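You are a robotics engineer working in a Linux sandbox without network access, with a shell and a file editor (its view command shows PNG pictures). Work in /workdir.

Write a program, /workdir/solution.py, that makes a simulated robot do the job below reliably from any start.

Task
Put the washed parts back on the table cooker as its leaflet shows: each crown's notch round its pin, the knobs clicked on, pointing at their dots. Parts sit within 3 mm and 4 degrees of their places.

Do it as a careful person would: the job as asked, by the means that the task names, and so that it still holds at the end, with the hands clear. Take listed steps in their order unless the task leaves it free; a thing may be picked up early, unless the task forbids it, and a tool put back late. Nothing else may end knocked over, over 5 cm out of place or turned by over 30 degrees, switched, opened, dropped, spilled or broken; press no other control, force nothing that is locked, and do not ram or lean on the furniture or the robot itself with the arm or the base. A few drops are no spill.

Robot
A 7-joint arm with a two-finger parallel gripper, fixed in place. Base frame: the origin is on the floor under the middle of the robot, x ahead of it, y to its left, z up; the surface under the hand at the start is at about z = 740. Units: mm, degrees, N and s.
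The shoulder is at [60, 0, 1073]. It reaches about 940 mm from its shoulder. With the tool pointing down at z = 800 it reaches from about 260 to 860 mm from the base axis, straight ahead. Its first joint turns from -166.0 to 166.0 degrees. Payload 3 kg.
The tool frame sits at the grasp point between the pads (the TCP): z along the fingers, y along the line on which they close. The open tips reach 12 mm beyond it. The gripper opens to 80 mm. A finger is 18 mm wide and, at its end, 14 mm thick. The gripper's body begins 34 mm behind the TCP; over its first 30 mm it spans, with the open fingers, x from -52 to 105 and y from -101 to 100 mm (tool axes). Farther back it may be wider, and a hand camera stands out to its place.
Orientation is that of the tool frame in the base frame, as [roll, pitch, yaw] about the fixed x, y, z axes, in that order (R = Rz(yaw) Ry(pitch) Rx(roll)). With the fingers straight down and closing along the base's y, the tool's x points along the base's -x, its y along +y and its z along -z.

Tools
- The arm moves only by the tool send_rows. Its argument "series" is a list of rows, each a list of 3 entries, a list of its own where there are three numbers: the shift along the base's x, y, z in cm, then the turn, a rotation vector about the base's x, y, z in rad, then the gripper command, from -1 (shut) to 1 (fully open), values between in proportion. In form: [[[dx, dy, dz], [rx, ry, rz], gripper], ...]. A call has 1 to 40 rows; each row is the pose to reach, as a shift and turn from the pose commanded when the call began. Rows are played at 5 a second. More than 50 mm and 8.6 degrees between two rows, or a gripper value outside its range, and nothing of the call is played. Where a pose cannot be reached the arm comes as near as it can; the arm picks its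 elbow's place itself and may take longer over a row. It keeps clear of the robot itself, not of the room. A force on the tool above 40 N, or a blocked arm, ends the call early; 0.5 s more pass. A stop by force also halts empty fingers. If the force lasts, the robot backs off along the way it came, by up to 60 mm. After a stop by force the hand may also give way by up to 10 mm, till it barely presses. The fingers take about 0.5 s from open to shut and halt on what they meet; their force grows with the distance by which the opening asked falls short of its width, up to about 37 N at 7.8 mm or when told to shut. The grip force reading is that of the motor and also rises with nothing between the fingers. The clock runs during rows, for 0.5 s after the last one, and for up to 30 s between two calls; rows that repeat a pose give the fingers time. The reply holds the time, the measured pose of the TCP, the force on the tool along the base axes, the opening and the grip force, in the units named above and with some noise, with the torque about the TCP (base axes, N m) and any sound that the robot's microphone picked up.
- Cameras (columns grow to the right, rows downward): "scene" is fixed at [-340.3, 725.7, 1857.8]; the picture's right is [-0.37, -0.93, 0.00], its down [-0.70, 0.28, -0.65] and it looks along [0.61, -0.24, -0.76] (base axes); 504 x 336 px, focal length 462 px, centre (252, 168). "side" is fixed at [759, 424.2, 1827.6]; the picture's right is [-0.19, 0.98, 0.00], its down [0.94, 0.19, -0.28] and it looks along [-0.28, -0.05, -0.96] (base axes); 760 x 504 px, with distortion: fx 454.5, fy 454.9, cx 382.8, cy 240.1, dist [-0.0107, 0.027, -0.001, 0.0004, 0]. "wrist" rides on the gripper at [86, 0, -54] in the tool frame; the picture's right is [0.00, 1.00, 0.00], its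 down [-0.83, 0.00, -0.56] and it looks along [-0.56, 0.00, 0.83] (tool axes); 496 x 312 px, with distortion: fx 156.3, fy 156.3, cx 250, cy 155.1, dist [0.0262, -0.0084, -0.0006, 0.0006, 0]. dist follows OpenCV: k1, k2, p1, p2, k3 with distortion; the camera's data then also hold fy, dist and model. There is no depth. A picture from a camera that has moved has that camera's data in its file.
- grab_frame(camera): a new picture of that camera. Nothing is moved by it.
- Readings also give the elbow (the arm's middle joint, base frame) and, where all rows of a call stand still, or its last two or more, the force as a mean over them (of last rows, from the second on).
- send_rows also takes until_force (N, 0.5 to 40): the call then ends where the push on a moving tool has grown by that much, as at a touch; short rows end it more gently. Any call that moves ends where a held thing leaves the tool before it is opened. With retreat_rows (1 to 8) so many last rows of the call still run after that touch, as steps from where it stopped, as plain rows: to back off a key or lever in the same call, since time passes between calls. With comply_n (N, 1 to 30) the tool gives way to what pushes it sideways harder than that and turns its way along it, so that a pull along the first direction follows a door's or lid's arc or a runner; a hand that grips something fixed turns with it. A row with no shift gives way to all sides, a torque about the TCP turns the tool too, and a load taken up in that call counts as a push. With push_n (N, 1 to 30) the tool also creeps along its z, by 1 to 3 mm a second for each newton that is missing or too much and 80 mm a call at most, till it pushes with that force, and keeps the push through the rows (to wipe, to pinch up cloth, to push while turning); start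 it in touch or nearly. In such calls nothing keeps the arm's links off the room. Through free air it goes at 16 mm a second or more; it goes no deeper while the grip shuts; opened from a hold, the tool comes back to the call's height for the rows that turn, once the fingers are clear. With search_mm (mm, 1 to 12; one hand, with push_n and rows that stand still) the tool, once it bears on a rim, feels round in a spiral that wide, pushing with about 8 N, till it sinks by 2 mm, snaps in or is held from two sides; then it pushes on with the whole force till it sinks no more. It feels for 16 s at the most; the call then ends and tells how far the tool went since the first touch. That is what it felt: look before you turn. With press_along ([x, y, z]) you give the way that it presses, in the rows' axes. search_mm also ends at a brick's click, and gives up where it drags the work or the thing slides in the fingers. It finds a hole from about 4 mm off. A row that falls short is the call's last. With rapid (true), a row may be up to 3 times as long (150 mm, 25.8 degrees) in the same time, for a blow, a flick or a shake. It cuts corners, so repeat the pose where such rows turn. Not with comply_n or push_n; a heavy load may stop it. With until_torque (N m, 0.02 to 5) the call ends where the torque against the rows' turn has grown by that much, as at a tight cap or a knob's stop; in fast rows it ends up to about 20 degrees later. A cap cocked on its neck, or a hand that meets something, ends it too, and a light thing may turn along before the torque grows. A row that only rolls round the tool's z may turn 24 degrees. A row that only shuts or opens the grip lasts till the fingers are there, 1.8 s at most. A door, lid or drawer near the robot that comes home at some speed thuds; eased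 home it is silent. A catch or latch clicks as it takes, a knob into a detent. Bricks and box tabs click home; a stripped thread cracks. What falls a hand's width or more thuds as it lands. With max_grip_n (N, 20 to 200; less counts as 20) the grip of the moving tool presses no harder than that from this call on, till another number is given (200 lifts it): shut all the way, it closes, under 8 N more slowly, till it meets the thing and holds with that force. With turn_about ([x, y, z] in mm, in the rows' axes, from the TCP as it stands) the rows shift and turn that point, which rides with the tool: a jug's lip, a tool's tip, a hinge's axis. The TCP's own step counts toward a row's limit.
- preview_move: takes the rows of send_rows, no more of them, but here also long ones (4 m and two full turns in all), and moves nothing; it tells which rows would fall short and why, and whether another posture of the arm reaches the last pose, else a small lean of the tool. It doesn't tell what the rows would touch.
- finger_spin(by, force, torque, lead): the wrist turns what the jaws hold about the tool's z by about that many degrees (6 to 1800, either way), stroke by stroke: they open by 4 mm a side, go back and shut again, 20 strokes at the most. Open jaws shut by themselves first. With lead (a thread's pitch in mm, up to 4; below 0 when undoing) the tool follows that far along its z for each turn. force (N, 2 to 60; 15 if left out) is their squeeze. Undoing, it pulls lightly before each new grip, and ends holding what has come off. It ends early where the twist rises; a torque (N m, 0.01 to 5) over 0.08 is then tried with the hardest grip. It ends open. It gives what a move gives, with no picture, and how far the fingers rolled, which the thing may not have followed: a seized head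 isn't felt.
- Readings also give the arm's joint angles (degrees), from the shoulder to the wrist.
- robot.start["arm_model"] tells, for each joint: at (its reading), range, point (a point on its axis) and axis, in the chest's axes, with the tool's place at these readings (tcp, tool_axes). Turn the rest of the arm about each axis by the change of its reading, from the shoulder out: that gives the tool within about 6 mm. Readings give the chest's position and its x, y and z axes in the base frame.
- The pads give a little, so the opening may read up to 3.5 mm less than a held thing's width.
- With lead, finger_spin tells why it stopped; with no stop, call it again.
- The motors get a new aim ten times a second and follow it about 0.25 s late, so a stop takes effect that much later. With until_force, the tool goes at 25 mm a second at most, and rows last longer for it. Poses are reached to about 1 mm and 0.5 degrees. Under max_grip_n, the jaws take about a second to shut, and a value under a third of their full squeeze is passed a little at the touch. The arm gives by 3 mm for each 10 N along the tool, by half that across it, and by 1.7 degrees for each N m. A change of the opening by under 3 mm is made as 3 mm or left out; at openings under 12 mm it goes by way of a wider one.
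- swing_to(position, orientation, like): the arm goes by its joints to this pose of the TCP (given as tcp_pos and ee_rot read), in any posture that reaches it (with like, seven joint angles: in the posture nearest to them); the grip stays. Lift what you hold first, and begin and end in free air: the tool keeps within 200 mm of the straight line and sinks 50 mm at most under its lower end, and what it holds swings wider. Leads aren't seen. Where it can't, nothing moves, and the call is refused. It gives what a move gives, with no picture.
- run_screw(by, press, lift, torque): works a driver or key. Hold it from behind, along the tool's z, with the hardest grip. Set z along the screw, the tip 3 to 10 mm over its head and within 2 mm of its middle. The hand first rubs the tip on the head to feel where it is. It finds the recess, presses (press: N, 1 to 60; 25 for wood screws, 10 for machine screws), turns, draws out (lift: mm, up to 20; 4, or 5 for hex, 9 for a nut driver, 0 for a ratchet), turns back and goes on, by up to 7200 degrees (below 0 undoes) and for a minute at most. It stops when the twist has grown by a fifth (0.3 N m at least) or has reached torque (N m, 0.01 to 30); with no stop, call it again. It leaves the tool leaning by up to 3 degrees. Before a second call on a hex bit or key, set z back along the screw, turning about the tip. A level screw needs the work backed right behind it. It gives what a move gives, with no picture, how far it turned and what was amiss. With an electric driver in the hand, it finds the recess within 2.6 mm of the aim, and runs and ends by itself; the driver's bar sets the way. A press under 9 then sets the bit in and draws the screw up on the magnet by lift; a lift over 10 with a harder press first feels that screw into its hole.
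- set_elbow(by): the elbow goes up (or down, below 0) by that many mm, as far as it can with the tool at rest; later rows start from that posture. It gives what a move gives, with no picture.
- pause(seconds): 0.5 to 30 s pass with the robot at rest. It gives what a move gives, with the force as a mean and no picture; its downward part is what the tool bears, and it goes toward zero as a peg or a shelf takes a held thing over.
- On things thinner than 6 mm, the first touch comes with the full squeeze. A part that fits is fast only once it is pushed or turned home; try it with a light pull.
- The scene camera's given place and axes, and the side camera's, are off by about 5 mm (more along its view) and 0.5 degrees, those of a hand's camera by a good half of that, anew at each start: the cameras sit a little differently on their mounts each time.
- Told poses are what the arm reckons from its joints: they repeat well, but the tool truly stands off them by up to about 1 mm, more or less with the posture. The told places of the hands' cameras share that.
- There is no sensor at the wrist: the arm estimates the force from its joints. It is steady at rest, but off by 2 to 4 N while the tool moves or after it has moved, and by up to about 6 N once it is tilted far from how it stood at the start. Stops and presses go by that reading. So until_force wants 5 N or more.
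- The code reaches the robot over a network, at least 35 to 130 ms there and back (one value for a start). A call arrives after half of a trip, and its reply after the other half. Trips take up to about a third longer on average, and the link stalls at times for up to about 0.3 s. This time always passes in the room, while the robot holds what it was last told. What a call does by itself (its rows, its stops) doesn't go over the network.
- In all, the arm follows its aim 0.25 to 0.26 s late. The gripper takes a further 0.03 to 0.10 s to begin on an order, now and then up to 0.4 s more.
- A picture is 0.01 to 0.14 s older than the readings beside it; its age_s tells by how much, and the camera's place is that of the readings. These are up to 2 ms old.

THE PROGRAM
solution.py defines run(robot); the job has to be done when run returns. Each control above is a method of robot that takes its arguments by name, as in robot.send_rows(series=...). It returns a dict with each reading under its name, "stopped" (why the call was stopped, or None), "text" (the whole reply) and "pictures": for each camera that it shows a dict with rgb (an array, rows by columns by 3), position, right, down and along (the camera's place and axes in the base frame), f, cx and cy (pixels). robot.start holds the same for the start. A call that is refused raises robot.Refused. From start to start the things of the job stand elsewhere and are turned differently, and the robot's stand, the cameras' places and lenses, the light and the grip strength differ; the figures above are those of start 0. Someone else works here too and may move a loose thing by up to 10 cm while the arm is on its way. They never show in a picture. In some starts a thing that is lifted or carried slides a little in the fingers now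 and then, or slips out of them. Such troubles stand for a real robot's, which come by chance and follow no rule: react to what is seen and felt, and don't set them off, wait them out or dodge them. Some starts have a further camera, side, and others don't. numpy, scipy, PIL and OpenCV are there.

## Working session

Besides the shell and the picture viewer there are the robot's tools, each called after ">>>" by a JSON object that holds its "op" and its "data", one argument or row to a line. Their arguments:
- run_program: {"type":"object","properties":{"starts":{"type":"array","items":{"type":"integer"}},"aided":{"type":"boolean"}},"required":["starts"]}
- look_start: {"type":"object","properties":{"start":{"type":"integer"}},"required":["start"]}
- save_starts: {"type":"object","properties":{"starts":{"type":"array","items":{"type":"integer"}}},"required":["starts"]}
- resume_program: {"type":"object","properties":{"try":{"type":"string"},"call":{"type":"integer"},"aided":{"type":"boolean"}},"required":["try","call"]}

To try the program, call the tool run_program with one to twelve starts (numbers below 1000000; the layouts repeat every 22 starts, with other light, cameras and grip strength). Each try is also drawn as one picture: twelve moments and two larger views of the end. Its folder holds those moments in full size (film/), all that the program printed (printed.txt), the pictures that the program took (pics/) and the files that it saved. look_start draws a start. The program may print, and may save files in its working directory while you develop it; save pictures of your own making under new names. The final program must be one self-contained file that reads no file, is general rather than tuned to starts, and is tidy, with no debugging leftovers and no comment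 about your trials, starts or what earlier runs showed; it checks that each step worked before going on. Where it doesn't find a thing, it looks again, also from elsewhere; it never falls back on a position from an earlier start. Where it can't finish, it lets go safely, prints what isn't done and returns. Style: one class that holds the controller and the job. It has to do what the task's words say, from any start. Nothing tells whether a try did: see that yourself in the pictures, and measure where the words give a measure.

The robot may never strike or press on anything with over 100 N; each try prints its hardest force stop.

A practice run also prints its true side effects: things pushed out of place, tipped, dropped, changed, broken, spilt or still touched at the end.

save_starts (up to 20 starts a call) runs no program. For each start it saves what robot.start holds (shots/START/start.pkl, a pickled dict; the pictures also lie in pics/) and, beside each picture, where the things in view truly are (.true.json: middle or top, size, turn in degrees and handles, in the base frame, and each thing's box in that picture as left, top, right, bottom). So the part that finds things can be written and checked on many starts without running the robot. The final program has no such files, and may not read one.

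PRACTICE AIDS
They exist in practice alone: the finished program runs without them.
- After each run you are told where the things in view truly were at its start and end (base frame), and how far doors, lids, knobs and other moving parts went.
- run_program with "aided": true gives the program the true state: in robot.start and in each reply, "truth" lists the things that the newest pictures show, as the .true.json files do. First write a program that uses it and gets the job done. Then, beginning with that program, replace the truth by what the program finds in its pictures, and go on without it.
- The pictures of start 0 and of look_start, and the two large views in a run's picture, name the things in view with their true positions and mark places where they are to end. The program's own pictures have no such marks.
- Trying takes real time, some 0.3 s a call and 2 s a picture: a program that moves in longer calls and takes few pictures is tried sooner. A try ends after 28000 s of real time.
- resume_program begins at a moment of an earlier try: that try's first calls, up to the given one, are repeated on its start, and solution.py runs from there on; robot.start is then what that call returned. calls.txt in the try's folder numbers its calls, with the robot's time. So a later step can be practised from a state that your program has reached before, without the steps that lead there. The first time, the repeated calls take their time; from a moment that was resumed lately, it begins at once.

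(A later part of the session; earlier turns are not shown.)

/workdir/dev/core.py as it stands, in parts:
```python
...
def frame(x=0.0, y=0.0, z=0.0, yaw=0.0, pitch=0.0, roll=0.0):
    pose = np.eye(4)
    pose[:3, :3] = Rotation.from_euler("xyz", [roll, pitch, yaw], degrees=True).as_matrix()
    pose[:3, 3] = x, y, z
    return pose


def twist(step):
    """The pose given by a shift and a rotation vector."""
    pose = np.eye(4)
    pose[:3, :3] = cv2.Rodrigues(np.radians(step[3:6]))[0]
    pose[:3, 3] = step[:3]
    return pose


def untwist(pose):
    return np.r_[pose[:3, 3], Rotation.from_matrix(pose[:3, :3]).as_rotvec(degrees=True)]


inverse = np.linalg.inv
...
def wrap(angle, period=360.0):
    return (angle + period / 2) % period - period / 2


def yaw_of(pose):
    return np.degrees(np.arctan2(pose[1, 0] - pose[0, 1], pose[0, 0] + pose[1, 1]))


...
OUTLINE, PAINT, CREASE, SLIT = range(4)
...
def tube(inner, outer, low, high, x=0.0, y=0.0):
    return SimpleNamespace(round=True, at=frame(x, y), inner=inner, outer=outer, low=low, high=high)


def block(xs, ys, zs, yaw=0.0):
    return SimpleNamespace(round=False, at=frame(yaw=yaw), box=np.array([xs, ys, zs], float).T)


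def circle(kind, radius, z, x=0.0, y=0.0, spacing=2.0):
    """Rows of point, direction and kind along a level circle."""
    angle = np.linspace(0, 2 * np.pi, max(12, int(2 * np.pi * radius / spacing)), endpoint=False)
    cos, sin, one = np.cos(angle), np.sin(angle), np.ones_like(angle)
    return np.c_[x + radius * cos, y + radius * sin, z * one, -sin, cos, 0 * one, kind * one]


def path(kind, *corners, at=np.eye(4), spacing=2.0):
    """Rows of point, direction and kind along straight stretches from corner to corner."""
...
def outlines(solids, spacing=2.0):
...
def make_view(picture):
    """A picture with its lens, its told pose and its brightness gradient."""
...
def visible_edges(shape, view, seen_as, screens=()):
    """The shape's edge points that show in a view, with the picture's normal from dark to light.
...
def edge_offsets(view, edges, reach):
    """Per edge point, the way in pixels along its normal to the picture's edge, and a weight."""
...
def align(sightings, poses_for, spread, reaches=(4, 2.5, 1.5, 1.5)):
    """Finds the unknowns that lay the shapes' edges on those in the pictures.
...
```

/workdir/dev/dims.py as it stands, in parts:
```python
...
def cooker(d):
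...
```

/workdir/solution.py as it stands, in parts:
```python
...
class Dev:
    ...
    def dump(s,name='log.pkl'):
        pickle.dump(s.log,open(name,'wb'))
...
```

View /workdir/v/a.png

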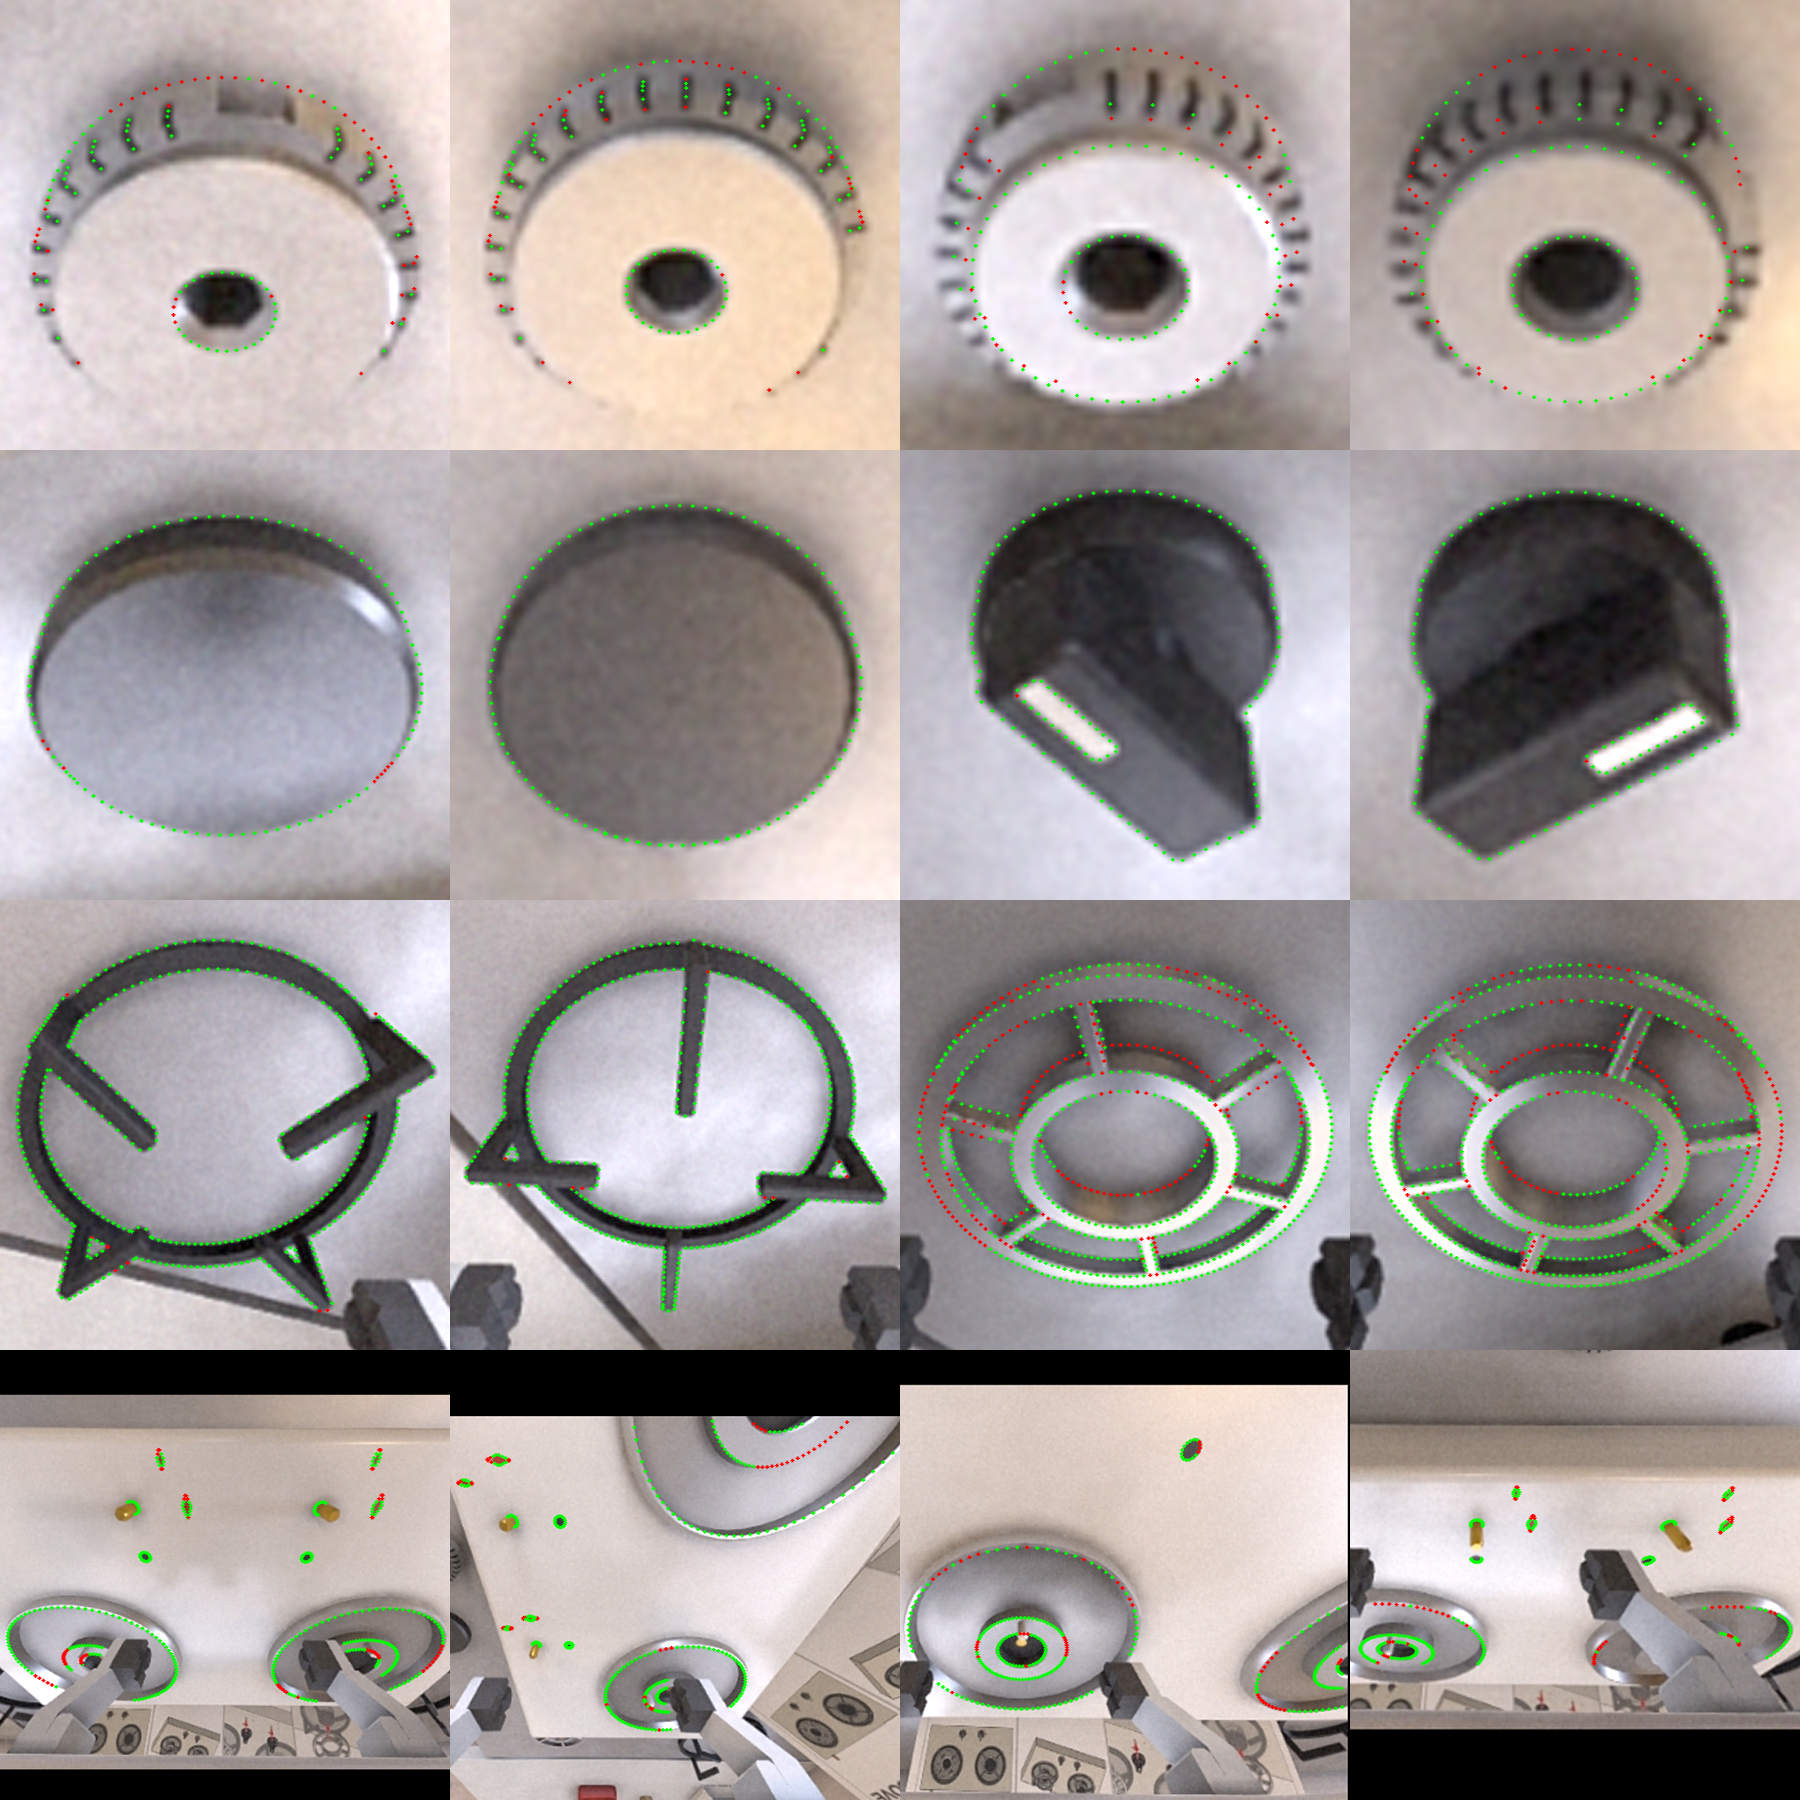

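```bash
cd /workdir/dev; cat > shapes.py <<'EOF'


# ---------------------------------------------------------------- the cooker, its parts and the hand
# A part's origin is the middle of its underside. The cooker's is on its top, midway between the
# burners, with y towards the back. Every part is in its place when it is not turned against the cooker.


def shape_of(solids, edges, **facts):
    return SimpleNamespace(solids=solids, edges=np.vstack(edges), **facts)


def crown_shape(radius, top, ports, pitch):
    solids = [tube(6.2, radius - 0.5, 6, 17.7), tube(7.9, top - 0.6, 17, 24.4), tube(6.2, radius - 10, 0, 6)]
    edges = [circle(PAINT, 5.9, 21.6, spacing=1.5), circle(CREASE, 7.6, 25, spacing=1.5),
             circle(CREASE, top, 23.6), circle(CREASE, radius, 6, spacing=4)]
    for k in range(ports):
        edges.append(path(SLIT, (radius, 0, 13), (radius, 0, 18), (radius - 3.2, 0, 19.3),
                          at=frame(yaw=90 + (k - (ports - 1) / 2) * pitch), spacing=1.5))
    return shape_of(solids, edges, kind="crown", radius=radius, height=25, period=360)


def cap_shape(radius):
    solids = [tube(0, radius, 0, 7.8), tube(0, radius - 1.9, 5, 10)]
    return shape_of(solids, outlines(solids), kind="cap", radius=radius, height=10, period=0)


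def support_shape():
    solids = [tube(65.1, 71.9, 0, 8.2)]
    for yaw in range(45, 360, 90):
        solids += [block((29.5, 73.5), (-2.6, 2.6), (35.5, 43.4), yaw), block((66, 73.5), (-2.6, 2.6), (5, 36), yaw)]
    return shape_of(solids, outlines(solids, 3), kind="support", radius=73, height=44, period=90)


def ring_shape():
    solids = [tube(23, 28.1, 0, 12), tube(45, 50, 6, 12)]
    edges = [circle(CREASE, r, z, spacing=2.5) for r in (23, 28.1, 45, 50) for z in ((12,) if r < 40 else (6, 12))]
    for yaw in range(0, 360, 60):
        solids.append(block((27, 46), (-1.75, 1.75), (6, 12), yaw))
        edges += [path(CREASE, (30, y, z), (43.5, y, z), at=frame(yaw=yaw)) for y in (-1.75, 1.75) for z in (6, 12)]
    return shape_of(solids, edges, kind="ring", radius=50, height=12, period=60)


def knob_shape():
    solids = [tube(0, 17.9, 0, 5.7), tube(0, 17, 3, 7.4), block((-5.55, 5.55), (-16.4, 16.4), (5, 23.3))]
    pointer = path(PAINT, (-1.55, 2.8, 24), (-1.55, 15.3, 24), (1.55, 15.3, 24), (1.55, 2.8, 24), (-1.55, 2.8, 24), spacing=0.8)
    return shape_of(solids, outlines(solids, 1.5) + [pointer], kind="knob", radius=18, height=24, period=360)


def cooker_shape():
    solids, edges = [block((-200, 200), (-146, 90), (-62, 0))], []
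    for x, bore, seat in ((-100, 20.3, 32), (100, 13.4, 25)):
        solids += [tube(bore, seat, 0, 7, x), tube(60.7, 62.5, 0, 7, x)]
        edges += [circle(PAINT, bore, 6.9, x), circle(CREASE, seat, 7.8, x), circle(CREASE, 60.7, 7, x, spacing=5)]
    for x in (-45, 45):
        solids.append(tube(0, 3, 0, 18, x, -118))
        edges += [circle(PAINT, 2.8, 0, x, -92, 0.8), circle(PAINT, 3, 0, x, -118, 1)]
        for dx, y, size in ((-26, -118.8, 1.0), (-17, -137.6, 0.7)):
            flame = size * np.array([(2.3, 0, 0), (0, 5, 0), (-2.3, 0, 0), (0, -3.2, 0), (2.3, 0, 0)])
            edges.append(path(PAINT, *flame, at=frame(x + dx, y), spacing=1.2))
    return shape_of(solids, edges, kind="cooker", period=360)


def finger_solids(gap):
    """Both fingers in the tool's frame: pad, shank and root."""
    return [block((-half, half), sorted(side * (gap / 2 + np.array(across))), along)
            for side in (1, -1)
            for half, across, along in ((9, (-1, 14), (-6, 12)), (10, (4, 21), (-22, -6)), (11, (2, 28), (-36, -22)))]


PALM = block((-32, 32), (-104, 104), (-100, -34))
DOWN = np.diag([-1.0, 1.0, -1.0, 1.0])
MOUNT = np.array([[0, -0.8269, -0.5624, 86.4], [1, 0, 0, 0], [0, -0.5624, 0.8269, -54.6], [0, 0, 0, 1]])
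COOKER = cooker_shape()
SUPPORT, KNOB = support_shape(), knob_shape()
STEPS = {
    "large crown": (crown_shape(30, 25.8, 27, 12.0), frame(-100, 0, 2)),
    "small crown": (crown_shape(22, 18.7, 25, 13.15), frame(100, 0, 2)),
    "large cap": (cap_shape(30), frame(-100, 0, 22)),
    "small cap": (cap_shape(23), frame(100, 0, 22)),
    "left pan support": (SUPPORT, frame(-100, 0, 0)),
    "right pan support": (SUPPORT, frame(100, 0, 0)),
    "coffee pot ring": (ring_shape(), frame(100, 0, 38)),
    "left knob": (KNOB, frame(-45, -118, 1)),
    "right knob": (KNOB, frame(45, -118, 1)),
}
"""The leaflet's order, with each part's shape and its place on the cooker."""
EOF
cat > dbg.py <<'EOF'


import pickle
np.set_printoptions(suppress=True,precision=2,linewidth=160)
def gam(im,g=.7,p=99.5): return (np.clip(im/max(1,np.percentile(im,p)),0,1)**g*255).astype(np.uint8)
def grid(ims,n):
    ims=list(ims)
    while len(ims)%n: ims.append(np.zeros_like(ims[0]))
    return np.vstack([np.hstack(ims[r:r+n]) for r in range(0,len(ims),n)])
def overlay(shape,v,A,screens,size=330,label='',pad=14):
    e=visible_edges(shape,v,A,screens)
    if not len(e.points): return np.zeros((size,size,3),np.uint8)
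    lo=e.pixels.min(0)-pad;hi=e.pixels.max(0)+pad;c=(lo+hi)/2;s=size/(hi-lo).max()
    M=np.array([[s,0,size/2-s*c[0]],[0,s,size/2-s*c[1]]])
    im=gam(np.maximum(cv2.warpAffine(v.rgb,M,(size,size),flags=cv2.INTER_CUBIC),0),.8)
    off,w=edge_offsets(v,e,1.5);a=w*np.exp(-(off/.9)**2)
    for p,k in zip(e.pixels@M[:,:2].T+M[:,2],a): cv2.circle(im,tuple(np.round(p*4).astype(int)),4,(0,255,0) if k>.4 else(255,0,0),-1,cv2.LINE_AA,2)
    im=np.ascontiguousarray(im[::-1,::-1]);cv2.putText(im,label,(3,14),0,.45,(0,0,0),3);cv2.putText(im,label,(3,14),0,.45,(255,255,0),1)
    return im
EOF
cat > e2.py <<'EOF'
H=twist(np.array([-0.28,-0.65,3.38,-0.07,-0.3,-0.26]))
class X:
    def __init__(s,r): s.r=r;s.o=r.start;s.drift=np.zeros(3);s.gap=80;s.log=[];s.ims=[];s.shut=False
    def tool(s):
        T=frame(*(np.array(s.o['tcp_pos'])+s.drift),*s.o['ee_rot'][::-1]);return T
    def head(s,T):
        rad=np.degrees(np.arctan2(T[1,3],T[0,3]-60));return rad+45+wrap(yaw_of(T@DOWN)-rad-45)
    def go(s,*Ts,gap=None,step=40,hold=0,tag='',**kw):
        if gap is not None:s.gap=gap
        T0=A=s.tool();rows=[];h0=s.head(T0)
        for B in Ts:
            ha,hb=s.head(A),s.head(B);la,lb=(frame(yaw=-h)[:3,:3]@T[:3,:3]@DOWN[:3,:3] for h,T in((ha,A),(hb,B)))
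            la,lb=(Rotation.from_matrix(l).as_rotvec() for l in(la,lb))
            n=int(max(1,np.ceil(np.linalg.norm(B[:3,3]-A[:3,3])/step),np.ceil((abs(hb-ha)+np.degrees(np.linalg.norm(lb-la)))/8)))
            for k in range(1,n+1):
                t=k/n;h=ha+(hb-ha)*t;R=frame(yaw=h)[:3,:3]@Rotation.from_rotvec(la+(lb-la)*t).as_matrix()@DOWN[:3,:3]
                rv=Rotation.from_matrix(R@T0[:3,:3].T).as_rotvec()
                rows.append([((A[:3,3]+(B[:3,3]-A[:3,3])*t-T0[:3,3])/10).tolist(),rv.tolist(),s.gap/40-1])
            A=B
        rows+=rows[-1:]*hold
        if len(rows)>40:
            for B in Ts: s.go(B,step=step) if len(Ts)>1 else 1/0
            return s.o
        o=s.o=s.r.send_rows(series=rows,**kw)
        if tag or o['stopped']:print(tag,'t=%.0f'%o['time_s'],'err',untwist(inverse(B)@s.tool()),'z',round(s.tool()[2,3],1),'F',o.get('mean force',o['force']),'gap',o['finger_gap'],o['grip_force'],o['stopped'] or '',[ (k,o[k]) for k in o if 'sound' in k or 'hear' in k])
        return o
    def grip(s,gap,tag=''):
        s.gap=gap;o=s.o=s.r.send_rows(series=[[[0,0,0],[0,0,0],gap/40-1]]*2)
        if tag:print(tag,'F',o.get('mean force',o['force']),'gap',o['finger_gap'],o['grip_force'],o['stopped'])
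    def look(s,tag=''):
        c=dict(s.r.grab_frame(camera='wrist')['pictures']['wrist']);v=make_view(c);v.camera=v.told@H;v.tool=v.told@inverse(MOUNT);v.gap=s.o['finger_gap']
        s.drift=v.tool[:3,3]-s.o['tcp_pos'];c.update(tag=tag,gap=v.gap,tcp=s.o['tcp_pos'],rot=s.o['ee_rot']);s.log.append(c);return v
    def fit(s,sh,v,T,spread,tag,extra=()):
        scr=[(finger_solids(v.gap)+[PALM],inverse(v.camera)@v.tool)]+[(a,inverse(v.camera)@b) for a,b in extra]
        x,ag=align([(sh,v,scr)],lambda x:[inverse(v.camera)@T@twist(x)],spread,(6,4,2.5,1.5,1.5))
        T=T@twist(x);print('   fit',tag,x,'score %.2f'%ag[0].mean(),len(ag[0]))
        s.ims.append(overlay(sh,v,inverse(v.camera)@T,scr,label=tag));return T
def up(T,dz): return frame(z=dz)@T
def atz(T,z): return up(T,z-T[2,3])
def run(robot):
    s=X(robot);C=frame(445.28,382.6,802.3,-45.05);e=1e-3
    flat=[5,5,e,e,e,5];free=[3,3,3,5,5,5]
    jobs=[('large crown',frame(190,496.5,740.2,-23.5),frame(0,0,20,90),76,0),('small crown',frame(291,241.8,740.2,-17),frame(0,0,20,62),60,0),
      ('large cap',frame(330.4,155.8,740.2,-45),frame(0,0,13.5,90),76,0),('small cap',frame(89,396.5,740.2,-45),frame(0,0,13.5,90),62,0),
      ('left pan support',frame(354,727,740.2,132-180),frame(yaw=-45)@frame(40,0,46,180),30,0),('right pan support',frame(788.4,265,740.2,61.4-90),frame(yaw=-135)@frame(40,0,46,180,-12),30,0),
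      ('coffee pot ring',frame(563.3,86.1,740.2,81.3-120),frame(36,0,16,90),42,0),('left knob',frame(209,317.5,740.2,170),frame(0,0,26,90),34,0),('right knob',frame(426.5,69.4,740.2,139.4),frame(0,0,22,-90),34,0)]
    try:
      for nm,P,G,gap,_ in jobs:
        print('==',nm);sh,place=STEPS[nm];G=G@DOWN
        s.go(atz(s.tool(),max(s.tool()[2,3],870)),atz(P@G,870),up(P@G,45),gap=gap,hold=1)
        P=s.fit(sh,s.look(nm+' pre'),P,flat if sh.period else flat[:5]+[e],'pre')
        s.go(up(P@G,12),tag='near');s.go(P@G,until_force=10,step=5,tag='down')
        s.grip(0,'shut')
        v=s.look(nm+' shut');P=s.fit(sh,v,P,flat if sh.period else flat[:5]+[e],'shut');I=inverse(v.tool)@P
        D=C@place;T=D@inverse(I)
        s.go(up(s.tool(),30),step=10,hold=3,tag='lift')
        v=s.look(nm+' lift');s.fit(sh,v,v.tool@I,free if sh.period else free[:5]+[e],'lift')
        zc=max(885,T[2,3]+45)
        s.go(atz(s.tool(),zc),atz(T,zc),up(T,38 if sh is KNOB else 24),hold=1,step=30,tag='hover')
        v=s.look(nm+' hover');P=s.fit(sh,v,v.tool@I,free if sh.period else free[:5]+[e],'hover')
        C2=s.fit(COOKER,v,C,flat,'cooker',[(sh.solids,P)])
        if sh is SUPPORT: I=inverse(v.tool)@P;T=D@inverse(I)
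        s.go(up(T,21 if sh is KNOB else 12),tag='low');s.go(up(T,21 if sh is KNOB else 12),tag='low2')
        o=s.go(up(T,-6),until_force=8,step=3,tag='seat');print(o['text'].split('\n')[0:1],[l for l in o['text'].split('\n') if not l.startswith(('time','tcp','ee_','force','ft_','finger','grip','joint','elbow','chest'))])
        v=s.look(nm+' seat');P=s.fit(sh,v,v.tool@I,free if sh.period else free[:5]+[e],'seat');print('   vs place',untwist(inverse(D)@P),'by tool',untwist(inverse(D)@v.tool@I))
        if sh is KNOB:
            o=s.go(up(T,-12),until_force=25,step=3,tag='press');print([l for l in o['text'].split('\n') if not l.startswith(('time','tcp','ee_','force','ft_','finger','grip','joint','elbow','chest'))],list(o))
            v=s.look(nm+' seat2');P=s.fit(sh,v,v.tool@I,free,'seat2');print('   vs place',untwist(inverse(D)@P),'by tool',untwist(inverse(D)@v.tool@I))
        s.grip(gap-4);s.go(up(s.tool(),40),step=15,hold=1)
        v=s.look(nm+' after');P=s.fit(sh,v,P,free if sh.period else free[:5]+[e],'after');print('   vs place',untwist(inverse(D)@P))
      s.go(atz(s.tool(),950))
    finally:
        pickle.dump(s.log,open('log.pkl','wb'));cv2.imwrite('ov.png',grid(s.ims,7)[:,:,::-1])
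EOF
cat core.py shapes.py dbg.py e2.py > ../solution.py; python3 -c "
import sys;sys.path.insert(0,'..');import solution"
```

```text
(no output)
```

>>> {"op": "run_program", "data": {
  "starts": [21]
}}

```text
start 21: the program ran to its end; ended at 189 s after 158 calls; force stops 1, the hardest at 40 N; side effects: none; picture: runs/007_start21/film.png
truly, at the start (base frame, mm): large burner crown middle [191.0, 497.0, 752.0], turned -24.0 degrees; large burner cap middle [332.0, 156.0, 745.0], turned 138.0 degrees; pan support middle [355.0, 728.0, 762.0], turned 132.0 degrees; small burner crown middle [293.0, 242.0, 752.0], turned -17.0 degrees; small burner cap middle [90.0, 397.0, 745.0], turned 138.0 degrees; pan support middle [790.0, 266.0, 762.0], turned 62.0 degrees; coffee pot ring middle [565.0, 86.0, 746.0], turned 81.0 degrees; cooker knob middle [210.0, 318.0, 752.0], turned 170.0 degrees; cooker knob middle [428.0, 70.0, 752.0], turned 139.0 degrees; glass peg middle [26.0, 627.0, 801.0], turned 135.0 degrees; glass peg middle [58.0, 659.0, 801.0], turned 135.0 degrees; table cooker middle [436.0, 372.0, 780.0], turned -45.0 degrees; glass peg middle [90.0, 691.0, 801.0], turned 135.0 degrees; drain stopper middle [-41.0, 567.0, 752.0], turned 135.0 degrees; divider middle [121.0, 722.0, 800.0], turned -45.0 degrees; peg block middle [90.0, 691.0, 753.0], turned -45.0 degrees
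truly, at the end (base frame, mm): large burner crown middle [191.0, 497.0, 752.0], turned -24.0 degrees; large burner cap middle [376.0, 455.0, 820.0], turned 138.0 degrees; pan support middle [376.0, 454.0, 824.0], turned 135.0 degrees; small burner crown middle [518.0, 312.0, 815.0], turned -44.0 degrees; small burner cap middle [518.0, 312.0, 827.0], turned 138.0 degrees; pan support middle [517.0, 313.0, 824.0], turned 45.0 degrees; coffee pot ring middle [518.0, 313.0, 846.0], turned 75.0 degrees; cooker knob middle [332.0, 332.0, 814.0], turned -46.0 degrees; cooker knob middle [395.0, 268.0, 814.0], turned -45.0 degrees; table cooker middle [436.0, 372.0, 780.0], turned -45.0 degrees; cooker leaflet middle [629.0, 559.0, 873.0], turned -49.0 degrees
.1   0.    0.34] z 773.9 F [-0.1, -0.2, 1.4] gap 33.9 0.0  []
down t=170 err [-0.07 -0.4  -0.98 -0.2   0.2  -0.16] z 763.2 F [-1.0, 0.8, 0.1] gap 33.9 0.0  []
shut F [-1.04, 0.88, 0.22] gap 12.1 27.2 None
   fit shut [-0.06 -0.19  0.   -0.   -0.    0.21] score 0.82 79
lift t=173 err [ 0.1   0.43  0.3  -0.   -0.    0.  ] z 792.9 F [-1.5, -0.31, 0.23] gap 12.1 27.3  []
   fit lift [ 0.01  0.23  0.52  0.13 -0.06 -0.12] score 0.86 78
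hover t=179 err [-0.12  0.11  0.03 -0.17 -0.33  0.05] z 864.2 F [0.9, 1.4, 0.9] gap 12.1 26.8  []
   fit hover [-0.15 -0.38 -0.6   1.25  0.28 -0.23] score 0.89 79
   fit cooker [ 0.14  0.19  0.   -0.    0.   -0.02] score 0.59 195
low t=180 err [-0.16  0.28 -0.38  0.13  0.07  0.15] z 847.6 F [-0.3, 0.0, 0.7] gap 12.1 26.7  []
low2 t=181 err [-0.16  0.42  0.12  0.13  0.07 -0.45] z 847.1 F [-0.7, 0.1, -0.1] gap 12.1 26.6  []
seat t=183 err [  0.45   0.06 -10.08   0.13   0.07   0.05] z 830.3 F [-1.7, -1.5, 0.7] gap 12.1 27.1 stopped in row 8: the force on the tool changed by as much as was asked; the commanded pose now lies on the row's line, as far along as the tool got []
['time_s: 182.9'] ['stops so far: 1, the hardest at 40 N', "stopped in row 8: the force on the tool changed by as much as was asked; the commanded pose now lies on the row's line, as far along as the tool got"]
   fit seat [-0.08  0.21  0.33  0.29  0.03 -0.29] score 0.88 77
   vs place [-0.01  0.56  4.44  0.28  0.27 -0.33] by tool [ 0.07  0.35  4.11 -0.01  0.24 -0.04]
press t=185 err [  0.04   0.58 -10.4    0.13   0.07   0.15] z 824.7 F [0.7, -1.9, -1.4] gap 12.1 27.5 stopped in row 6: the force on the tool changed by as much as was asked; the commanded pose now lies on the row's line, as far along as the tool got [('heard', 'snap')]
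['heard: snap', 'stops so far: 1, the hardest at 40 N', "stopped in row 6: the force on the tool changed by as much as was asked; the commanded pose now lies on the row's line, as far along as the tool got"] ['stopped', 'text', 'time_s', 'tcp_pos', 'ee_rot', 'force', 'ft_torque', 'finger_gap', 'grip_force', 'joint angles', 'elbow', "joints allow a turn about the tool's z of", 'chest position', 'chest axes', 'heard', 'stops so far', 'stopped in row 6', 'pictures']
   fit seat2 [-0.13  0.42  0.98 -0.64  0.07 -0.53] score 0.89 77
   vs place [ 0.02  0.41 -0.22 -0.65  0.29 -0.68] by tool [ 0.15 -0.   -1.19 -0.01  0.22 -0.15]
   fit after [ 0.25 -0.54 -1.61  1.12 -0.52 -0.43] score 0.90 146
   vs place [ 0.25 -0.14 -1.82  0.47 -0.24 -1.11]
```

```bash
cd /workdir; sed 's/; the commanded pose.*//; s/stopped in row/stop/; s/: the force on the tool changed by as much as was asked//' runs/007_start21/printed.txt | grep -v "^\['time\|^near\|^low " | cut -c1-190 | head -150
```

```text
== large crown
   fit pre [-0.18 -0.2   0.    0.    0.    0.4 ] score 0.55 236
down t=6 err [  0.01   0.52 -19.76   0.2    0.1   -0.  ] z 780.0 F [-2.6, 1.2, -0.3] gap 75.7 0.1 stop 2
shut F [-0.55, 0.6, -0.91] gap 0.0 19.3 None
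   fit shut [-0.29  0.13  0.   -0.    0.    0.35] score 0.55 150
lift t=9 err [-0.63  0.05  0.2  -0.   -0.    0.  ] z 809.2 F [-0.22, -1.03, -0.78] gap 0.0 19.2  []
   fit lift [ 0.07  0.86 -1.93  0.45 -0.34  0.9 ] score 0.08 159
hover t=12 err [ 0.53  0.16  0.31  0.22 -0.06  0.11] z 867.2 F [0.2, -0.7, 1.5] gap 0.0 19.1  []
   fit hover [ 0.24 -1.1   1.16 -1.59  1.45 -1.72] score 0.08 150
   fit cooker [ 0.27 -0.16  0.   -0.   -0.    0.01] score 0.81 312
low2 t=14 err [-0.21 -0.41  0.11 -0.08 -0.26 -0.29] z 855.4 F [-2.2, -0.4, 2.2] gap 0.0 19.2  []
seat t=16 err [ 0.01 -0.48 -0.09 -0.08 -0.16 -0.29] z 837.6 F [-0.3, 2.2, 2.5] gap 0.0 19.4  []
   fit seat [-1.84  0.48  1.44  4.69  1.95  0.12] score 0.10 153
   vs place [-1.8   0.58 -4.65  4.88  2.14  0.38] by tool [ 0.03  0.12 -6.1   0.2   0.18  0.27]
   fit after [-1.39  0.87  6.94  6.39  0.87 -0.2 ] score 0.18 243
   vs place [-2.93  0.84  2.38 11.26  3.04  0.09]
== small crown
   fit pre [ 0.11  0.57  0.    0.   -0.    0.46] score 0.55 202
down t=24 err [ 0.18 -0.73 -0.4  -0.1  -0.    0.16] z 760.6 F [0.4, 1.0, 0.8] gap 60.1 0.0  []
shut F [0.48, 1.03, 0.71] gap 44.1 27.3 None
   fit shut [ 0.23 -0.1   0.    0.    0.   -0.32] score 0.52 153
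lift t=27 err [-0.5   0.35 -0.4   0.    0.   -0.  ] z 790.8 F [0.86, 0.06, -0.8] gap 44.1 27.3  []
   fit lift [ 0.13 -1.2   0.83 -0.39 -0.95 -0.77] score 0.60 151
hover t=30 err [ 0.02 -0.36  0.6   0.24 -0.06 -0.11] z 847.9 F [-0.6, 1.3, 0.5] gap 44.1 27.2  []
   fit hover [ 0.08 -1.59  0.94 -0.68 -0.95 -0.97] score 0.57 152
   fit cooker [-0.06  0.06 -0.   -0.   -0.   -0.1 ] score 0.75 132
low2 t=32 err [ 0.12  0.09  0.95  0.24 -0.07  0.39] z 835.5 F [-0.8, 0.9, 0.3] gap 44.1 26.9  []
seat t=34 err [-0.29  0.09 -4.75  0.14 -0.06 -0.11] z 823.2 F [-0.2, -0.8, 0.5] gap 44.1 26.6 stop 6
   fit seat [-0.06 -0.43  0.59  0.46 -0.2  -0.15] score 0.59 153
   vs place [ 0.04  0.17 -0.89  0.36 -0.27 -0.01] by tool [ 0.1   0.59 -1.47 -0.09 -0.08  0.14]
   fit after [ 0.75  0.76 -0.85  0.84 -1.2  -0.37] score 0.55 202
   vs place [ 0.79  0.93 -1.73  1.21 -1.47 -0.38]
== large cap
   fit pre [ 0.16 -0.13  0.   -0.   -0.   -0.  ] score 0.83 108
down t=42 err [ 0.42  0.53  0.49 -0.    0.3  -0.  ] z 753.2 F [1.1, -1.0, 1.5] gap 76.0 0.1  []
shut F [0.56, -0.88, 1.67] gap 59.3 26.8 None
   fit shut [-0.25 -0.12 -0.   -0.    0.   -0.  ] score 0.76 81
lift t=46 err [-0.21 -1.06 -0.4  -0.    0.1  -0.  ] z 783.8 F [0.08, -0.06, -1.53] gap 59.3 26.7  []
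   fit lift [-0.05 -0.16  2.09  3.77  0.08 -0.  ] score 0.53 82
hover t=50 err [ 0.39  0.57  0.2   0.08 -0.06 -0.06] z 861.3 F [0.5, 0.3, 0.3] gap 59.3 26.9  []
   fit hover [ 0.1  -0.15  0.33 -0.28 -0.65 -0.  ] score 0.45 81
   fit cooker [ 0.09 -0.59 -0.   -0.    0.   -0.13] score 0.64 287
low2 t=52 err [ 0.33 -0.35  0.42  0.08  0.04 -0.06] z 849.0 F [0.3, 1.1, 0.1] gap 59.3 26.6  []
seat t=54 err [-0.3   0.29 -0.78 -0.13 -0.16  0.44] z 832.2 F [1.1, 1.2, 2.0] gap 59.3 26.8  []
   fit seat [-0.25 -0.62  0.3  -3.02 -0.51 -0.  ] score 0.46 82
   vs place [-0.63 -0.21 -4.98 -2.88 -0.27 -0.39] by tool [-0.38  0.41 -5.29  0.14  0.23 -0.39]
   fit after [ 0.18 -0.1  -4.39 -7.68 -0.33  0.  ] score 0.82 105
   vs place [ -0.43  -0.53  -9.36 -10.56  -0.58  -0.4 ]
== small cap
   fit pre [-0.28 -0.71 -0.   -0.   -0.    0.  ] score 0.87 85
down t=62 err [-0.54 -0.45  0.42 -0.2  -0.1   0.1 ] z 753.3 F [0.6, -1.0, 2.3] gap 62.0 0.0  []
shut F [0.45, -1.05, 2.66] gap 44.9 26.8 None
   fit shut [ 0.6  -0.02  0.    0.   -0.   -0.  ] score 0.83 56
lift t=65 err [ 0.07  0.07 -0.4  -0.   -0.   -0.  ] z 783.4 F [1.37, -0.59, -0.6] gap 44.9 26.9  []
   fit lift [-0.15  0.28 -0.14 -0.01 -0.14  0.  ] score 0.66 56
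hover t=70 err [ 0.07 -0.48 -0.38  0.09 -0.01  0.06] z 861.5 F [0.6, 0.6, 1.8] gap 44.9 27.1  []
   fit hover [-0.15  0.24 -0.06  0.1  -0.14  0.  ] score 0.74 56
   fit cooker [-0.17  0.25  0.    0.    0.   -0.23] score 0.47 295
low2 t=72 err [ 0.56 -0.04 -0.39  0.09 -0.01 -0.04] z 849.5 F [-1.4, 0.6, 0.3] gap 44.9 26.7  []
seat t=74 err [-0.44 -0.02 -3.39 -0.11 -0.01 -0.04] z 834.5 F [-1.0, 0.6, 3.5] gap 44.9 27.0 stop 7
   fit seat [ 0.18 -0.37  0.4  -0.38  0.38 -0.  ] score 0.54 56
   vs place [ 0.35 -0.03 -2.14 -0.35  0.6   0.04] by tool [ 0.17  0.34 -2.54  0.04  0.21  0.04]
   fit after [-0.31  0.29  0.34  0.12 -0.74 -0.  ] score 0.48 83
   vs place [ 0.04  0.26 -1.8  -0.22 -0.15  0.04]
== left pan support
   fit pre [ 0.06 -0.29  0.   -0.    0.   -0.36] score 0.89 398
down t=83 err [ 0.24  0.47  0.35 -0.5  -0.1  -0.06] z 785.9 F [-1.1, 1.8, 0.7] gap 29.6 0.0  []
shut F [-0.1, 1.15, -0.03] gap 5.9 27.0 None
   fit shut [-0.65 -0.44  0.   -0.    0.    0.06] score 0.74 325
lift t=86 err [-0.4   0.01  1.2   0.    0.2   0.  ] z 815.3 F [0.08, 0.39, -2.14] gap 5.9 26.7  []
   fit lift [ 0.14 -0.25  0.77  0.07  0.21  0.03] score 0.86 327
hover t=90 err [ 0.32 -0.48  0.17  0.15 -0.04 -0.09] z 872.4 F [0.0, 0.3, -0.9] gap 5.9 27.4  []
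   fit hover [ 0.13 -0.38  0.85  0.    0.14 -0.14] score 0.80 329
   fit cooker [-0.25 -0.08 -0.    0.    0.   -0.04] score 0.54 244
low2 t=92 err [ 0.25  0.45 -0.77  0.05 -0.15  0.05] z 860.6 F [-0.6, 1.5, -1.3] gap 5.9 26.8  []
seat t=94 err [-0.02 -0.21 -6.88 -0.05  0.05  0.05] z 848.7 F [1.3, 0.1, -1.6] gap 5.9 27.3 stop 7
   fit seat [-0.12  0.05 -0.4   0.07  0.19  0.11] score 0.62 326
   vs place [ 0.4  -0.02  0.42  0.09  0.29  0.02] by tool [ 0.52 -0.07  0.82  0.02  0.11 -0.09]
   fit after [-0.04  0.18 -0.2  -0.07 -0.06 -0.03] score 0.62 356
   vs place [ 0.36  0.16  0.22  0.01  0.24 -0.  ]
== right pan support
   fit pre [-0.03 -0.21  0.    0.    0.    0.1 ] score 0.83 426
down t=103 err [ 0.27  0.84  0.65 -0.22  0.1  -0.1 ] z 785.5 F [1.2, -1.3, 1.6] gap 29.6 0.1  []
shut F [0.89, -1.03, 1.61] gap 5.9 26.9 None
   fit shut [-0.92  0.87  0.    0.    0.    0.04] score 0.75 339
lift t=106 err [-0.25 -0.28 -0.05  0.08  0.   -0.1 ] z 815.9 F [0.29, -1.04, -3.14] gap 5.9 27.7  []
   fit lift [-0.11 -0.01  0.23  0.04  0.15  0.06] score 0.75 338
hover t=110 err [ 0.54  0.16  0.03 -0.11 -0.35 -0.16] z 871.7 F [1.0, -0.2, -1.6] gap 5.9 27.0  []
   fit hover [-0.17  0.01  0.13 -0.05  0.26  0.12] score 0.72 338
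   fit cooker [ 0.91  0.68  0.    0.    0.   -0.55] score 0.41 172
low2 t=112 err [-0.48 -0.77 -0.11  0.31  0.37  0.14] z 859.8 F [-0.4, 0.6, -1.6] gap 5.9 26.8  []
seat t=114 err [-0.96  0.34 -6.14 -0.28 -0.33 -0.25] z 847.8 F [0.2, -0.5, 1.4] gap 5.9 27.2 stop 7
   fit seat [ 0.   -0.26 -0.76 -0.39  0.05 -0.02] score 0.54 338
   vs place [-0.52  0.44 -0.53 -0.01  0.03  0.35] by tool [-0.52  0.69  0.23  0.38 -0.02  0.38]
   fit after [-0.24 -0.29  0.22  0.01 -0.01  0.02] score 0.61 437
   vs place [-0.76  0.14 -0.31  0.    0.02  0.38]
== coffee pot ring
   fit pre [ 0.14  0.02 -0.   -0.   -0.   -0.18] score 0.78 541
down t=122 err [ 0.52  0.15  0.03 -0.1   0.2  -0.18] z 756.2 F [0.1, -0.6, 2.5] gap 41.7 0.1  []
shut F [-0.01, -0.56, 2.55] gap 28.1 27.0 None
   fit shut [-0.55 -0.82  0.    0.    0.    1.37] score 0.71 455
lift t=125 err [ 0.12  0.15  0.9  -0.2  -0.5  -0.  ] z 785.2 F [0.1, -0.48, -1.22] gap 28.1 27.7  []
   fit lift [ 0.18 -0.22  0.24 -0.02  0.11 -0.38] score 0.79 457
hover t=129 err [-0.28 -0.18 -0.43  0.04  0.13 -0.17] z 880.6 F [-1.2, 0.1, 0.7] gap 28.1 27.0  []
   fit hover [ 0.21 -0.25  0.25 -0.07  0.12  0.07] score 0.74 456
   fit cooker [ 1.61  0.6   0.   -0.    0.   -1.05] score 0.36 217
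low2 t=131 err [ 0.34  0.08 -0.39  0.14  0.12  0.32] z 868.6 F [0.5, 0.3, -0.3] gap 28.1 26.6  []
seat t=133 err [-0.42  0.05 -5.29  0.04 -0.27  0.02] z 855.5 F [0.5, 0.6, 1.5] gap 28.1 27.1 stop 7
   fit seat [ 0.23 -0.3   0.25 -0.45  0.14  0.04] score 0.72 455
   vs place [ 0.28  0.73 -0.21 -0.18  0.2   0.07] by tool [ 0.05  1.03 -0.46  0.27  0.06  0.03]
   fit after [-0.05  0.01 -0.25  0.06 -0.11 -0.12] score 0.78 532
   vs place [ 0.24  0.73 -0.46 -0.12  0.08 -0.06]
== left knob
   fit pre [ 0.89  0.04 -0.   -0.   -0.    1.34] score 0.86 146
down t=145 err [-0.65 -0.05  0.41 -0.2  -0.1  -0.26] z 765.8 F [-0.1, 0.4, 1.1] gap 33.9 0.0  []
shut F [0.45, 0.14, 1.36] gap 12.1 27.4 None
   fit shut [ 0.31  0.08  0.    0.   -0.    1.2 ] score 0.83 84
lift t=148 err [-0.28  0.14 -0.1   0.   -0.    0.  ] z 795.5 F [0.38, 0.33, -0.71] gap 12.1 27.1  []
   fit lift [ 0.12  0.03  0.17  0.59 -0.83 -1.27] score 0.90 83
hover t=156 err [-0.18  0.34  0.07 -0.11 -0.08 -0.2 ] z 866.5 F [-0.7, 0.2, 0.3] gap 12.1 27.1  []
   fit hover [-0.06  0.12  0.24  0.75  0.12  0.06] score 0.72 83
   fit cooker [ 0.36  0.21  0.   -0.    0.    0.03] score 0.42 381
low2 t=157 err [ 0.4  -0.12 -0.21 -0.01 -0.08  0.2 ] z 849.7 F [-0.3, -1.0, -0.3] gap 12.1 26.9  []
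seat t=160 err [-0.45 -0.24 -6.51 -0.11 -0.08 -0.2 ] z 829.0 F [-0.7, -0.4, 1.7] gap 12.1 27.2 stop 9
   fit seat [-0.07  0.12  0.06  1.04 -0.1  -0.73] score 0.80 84
   vs place [ 0.02  0.71  0.34  1.09  0.08 -0.5 ] by tool [0.08 0.59 0.28 0.06 0.17 0.23]
press t=162 err [  0.07   0.07 -10.78  -0.01  -0.08  -0.2 ] z 827.3 F [-0.9, -3.6, 2.6] gap 12.1 26.7 stop 5
['heard: snap', 'stops so far: 1, the hardest at 40 N', "stop 5
   fit seat2 [-0.22  0.1   0.03  0.4   0.48 -0.26] score 0.77 84
   vs place [-0.16  0.1  -1.08  0.39  0.61 -0.12] by tool [ 0.06  0.   -1.11 -0.01  0.13  0.14]
   fit after [ 0.39  0.06 -0.23 -1.38 -0.7  -0.93] score 0.87 145
   vs place [ 0.22  0.16 -1.32 -0.99 -0.08 -1.04]
== right knob
   fit pre [-0.07 -0.25 -0.    0.    0.    0.34] score 0.87 146
down t=170 err [-0.07 -0.4  -0.98 -0.2   0.2  -0.16] z 763.2 F [-1.0, 0.8, 0.1] gap 33.9 0.0  []
shut F [-1.04, 0.88, 0.22] gap 12.1 27.2 None
   fit shut [-0.06 -0.19  0.   -0.   -0.    0.21] score 0.82 79
lift t=173 err [ 0.1   0.43  0.3  -0.   -0.    0.  ] z 792.9 F [-1.5, -0.31, 0.23] gap 12.1 27.3  []
   fit lift [ 0.01  0.23  0.52  0.13 -0.06 -0.12] score 0.86 78
hover t=179 err [-0.12  0.11  0.03 -0.17 -0.33  0.05] z 864.2 F [0.9, 1.4, 0.9] gap 12.1 26.8  []
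   fit hover [-0.15 -0.38 -0.6   1.25  0.28 -0.23] score 0.89 79
   fit cooker [ 0.14  0.19  0.   -0.    0.   -0.02] score 0.59 195
low2 t=181 err [-0.16  0.42  0.12  0.13  0.07 -0.45] z 847.1 F [-0.7, 0.1, -0.1] gap 12.1 26.6  []
seat t=183 err [  0.45   0.06 -10.08   0.13   0.07   0.05] z 830.3 F [-1.7, -1.5, 0.7] gap 12.1 27.1 stop 8
   fit seat [-0.08  0.21  0.33  0.29  0.03 -0.29] score 0.88 77
   vs place [-0.01  0.56  4.44  0.28  0.27 -0.33] by tool [ 0.07  0.35  4.11 -0.01  0.24 -0.04]
press t=185 err [  0.04   0.58 -10.4    0.13   0.07   0.15] z 824.7 F [0.7, -1.9, -1.4] gap 12.1 27.5 stop 6
['heard: snap', 'stops so far: 1, the hardest at 40 N', "stop 6
   fit seat2 [-0.13  0.42  0.98 -0.64  0.07 -0.53] score 0.89 77
   vs place [ 0.02  0.41 -0.22 -0.65  0.29 -0.68] by tool [ 0.15 -0.   -1.19 -0.01  0.22 -0.15]
```

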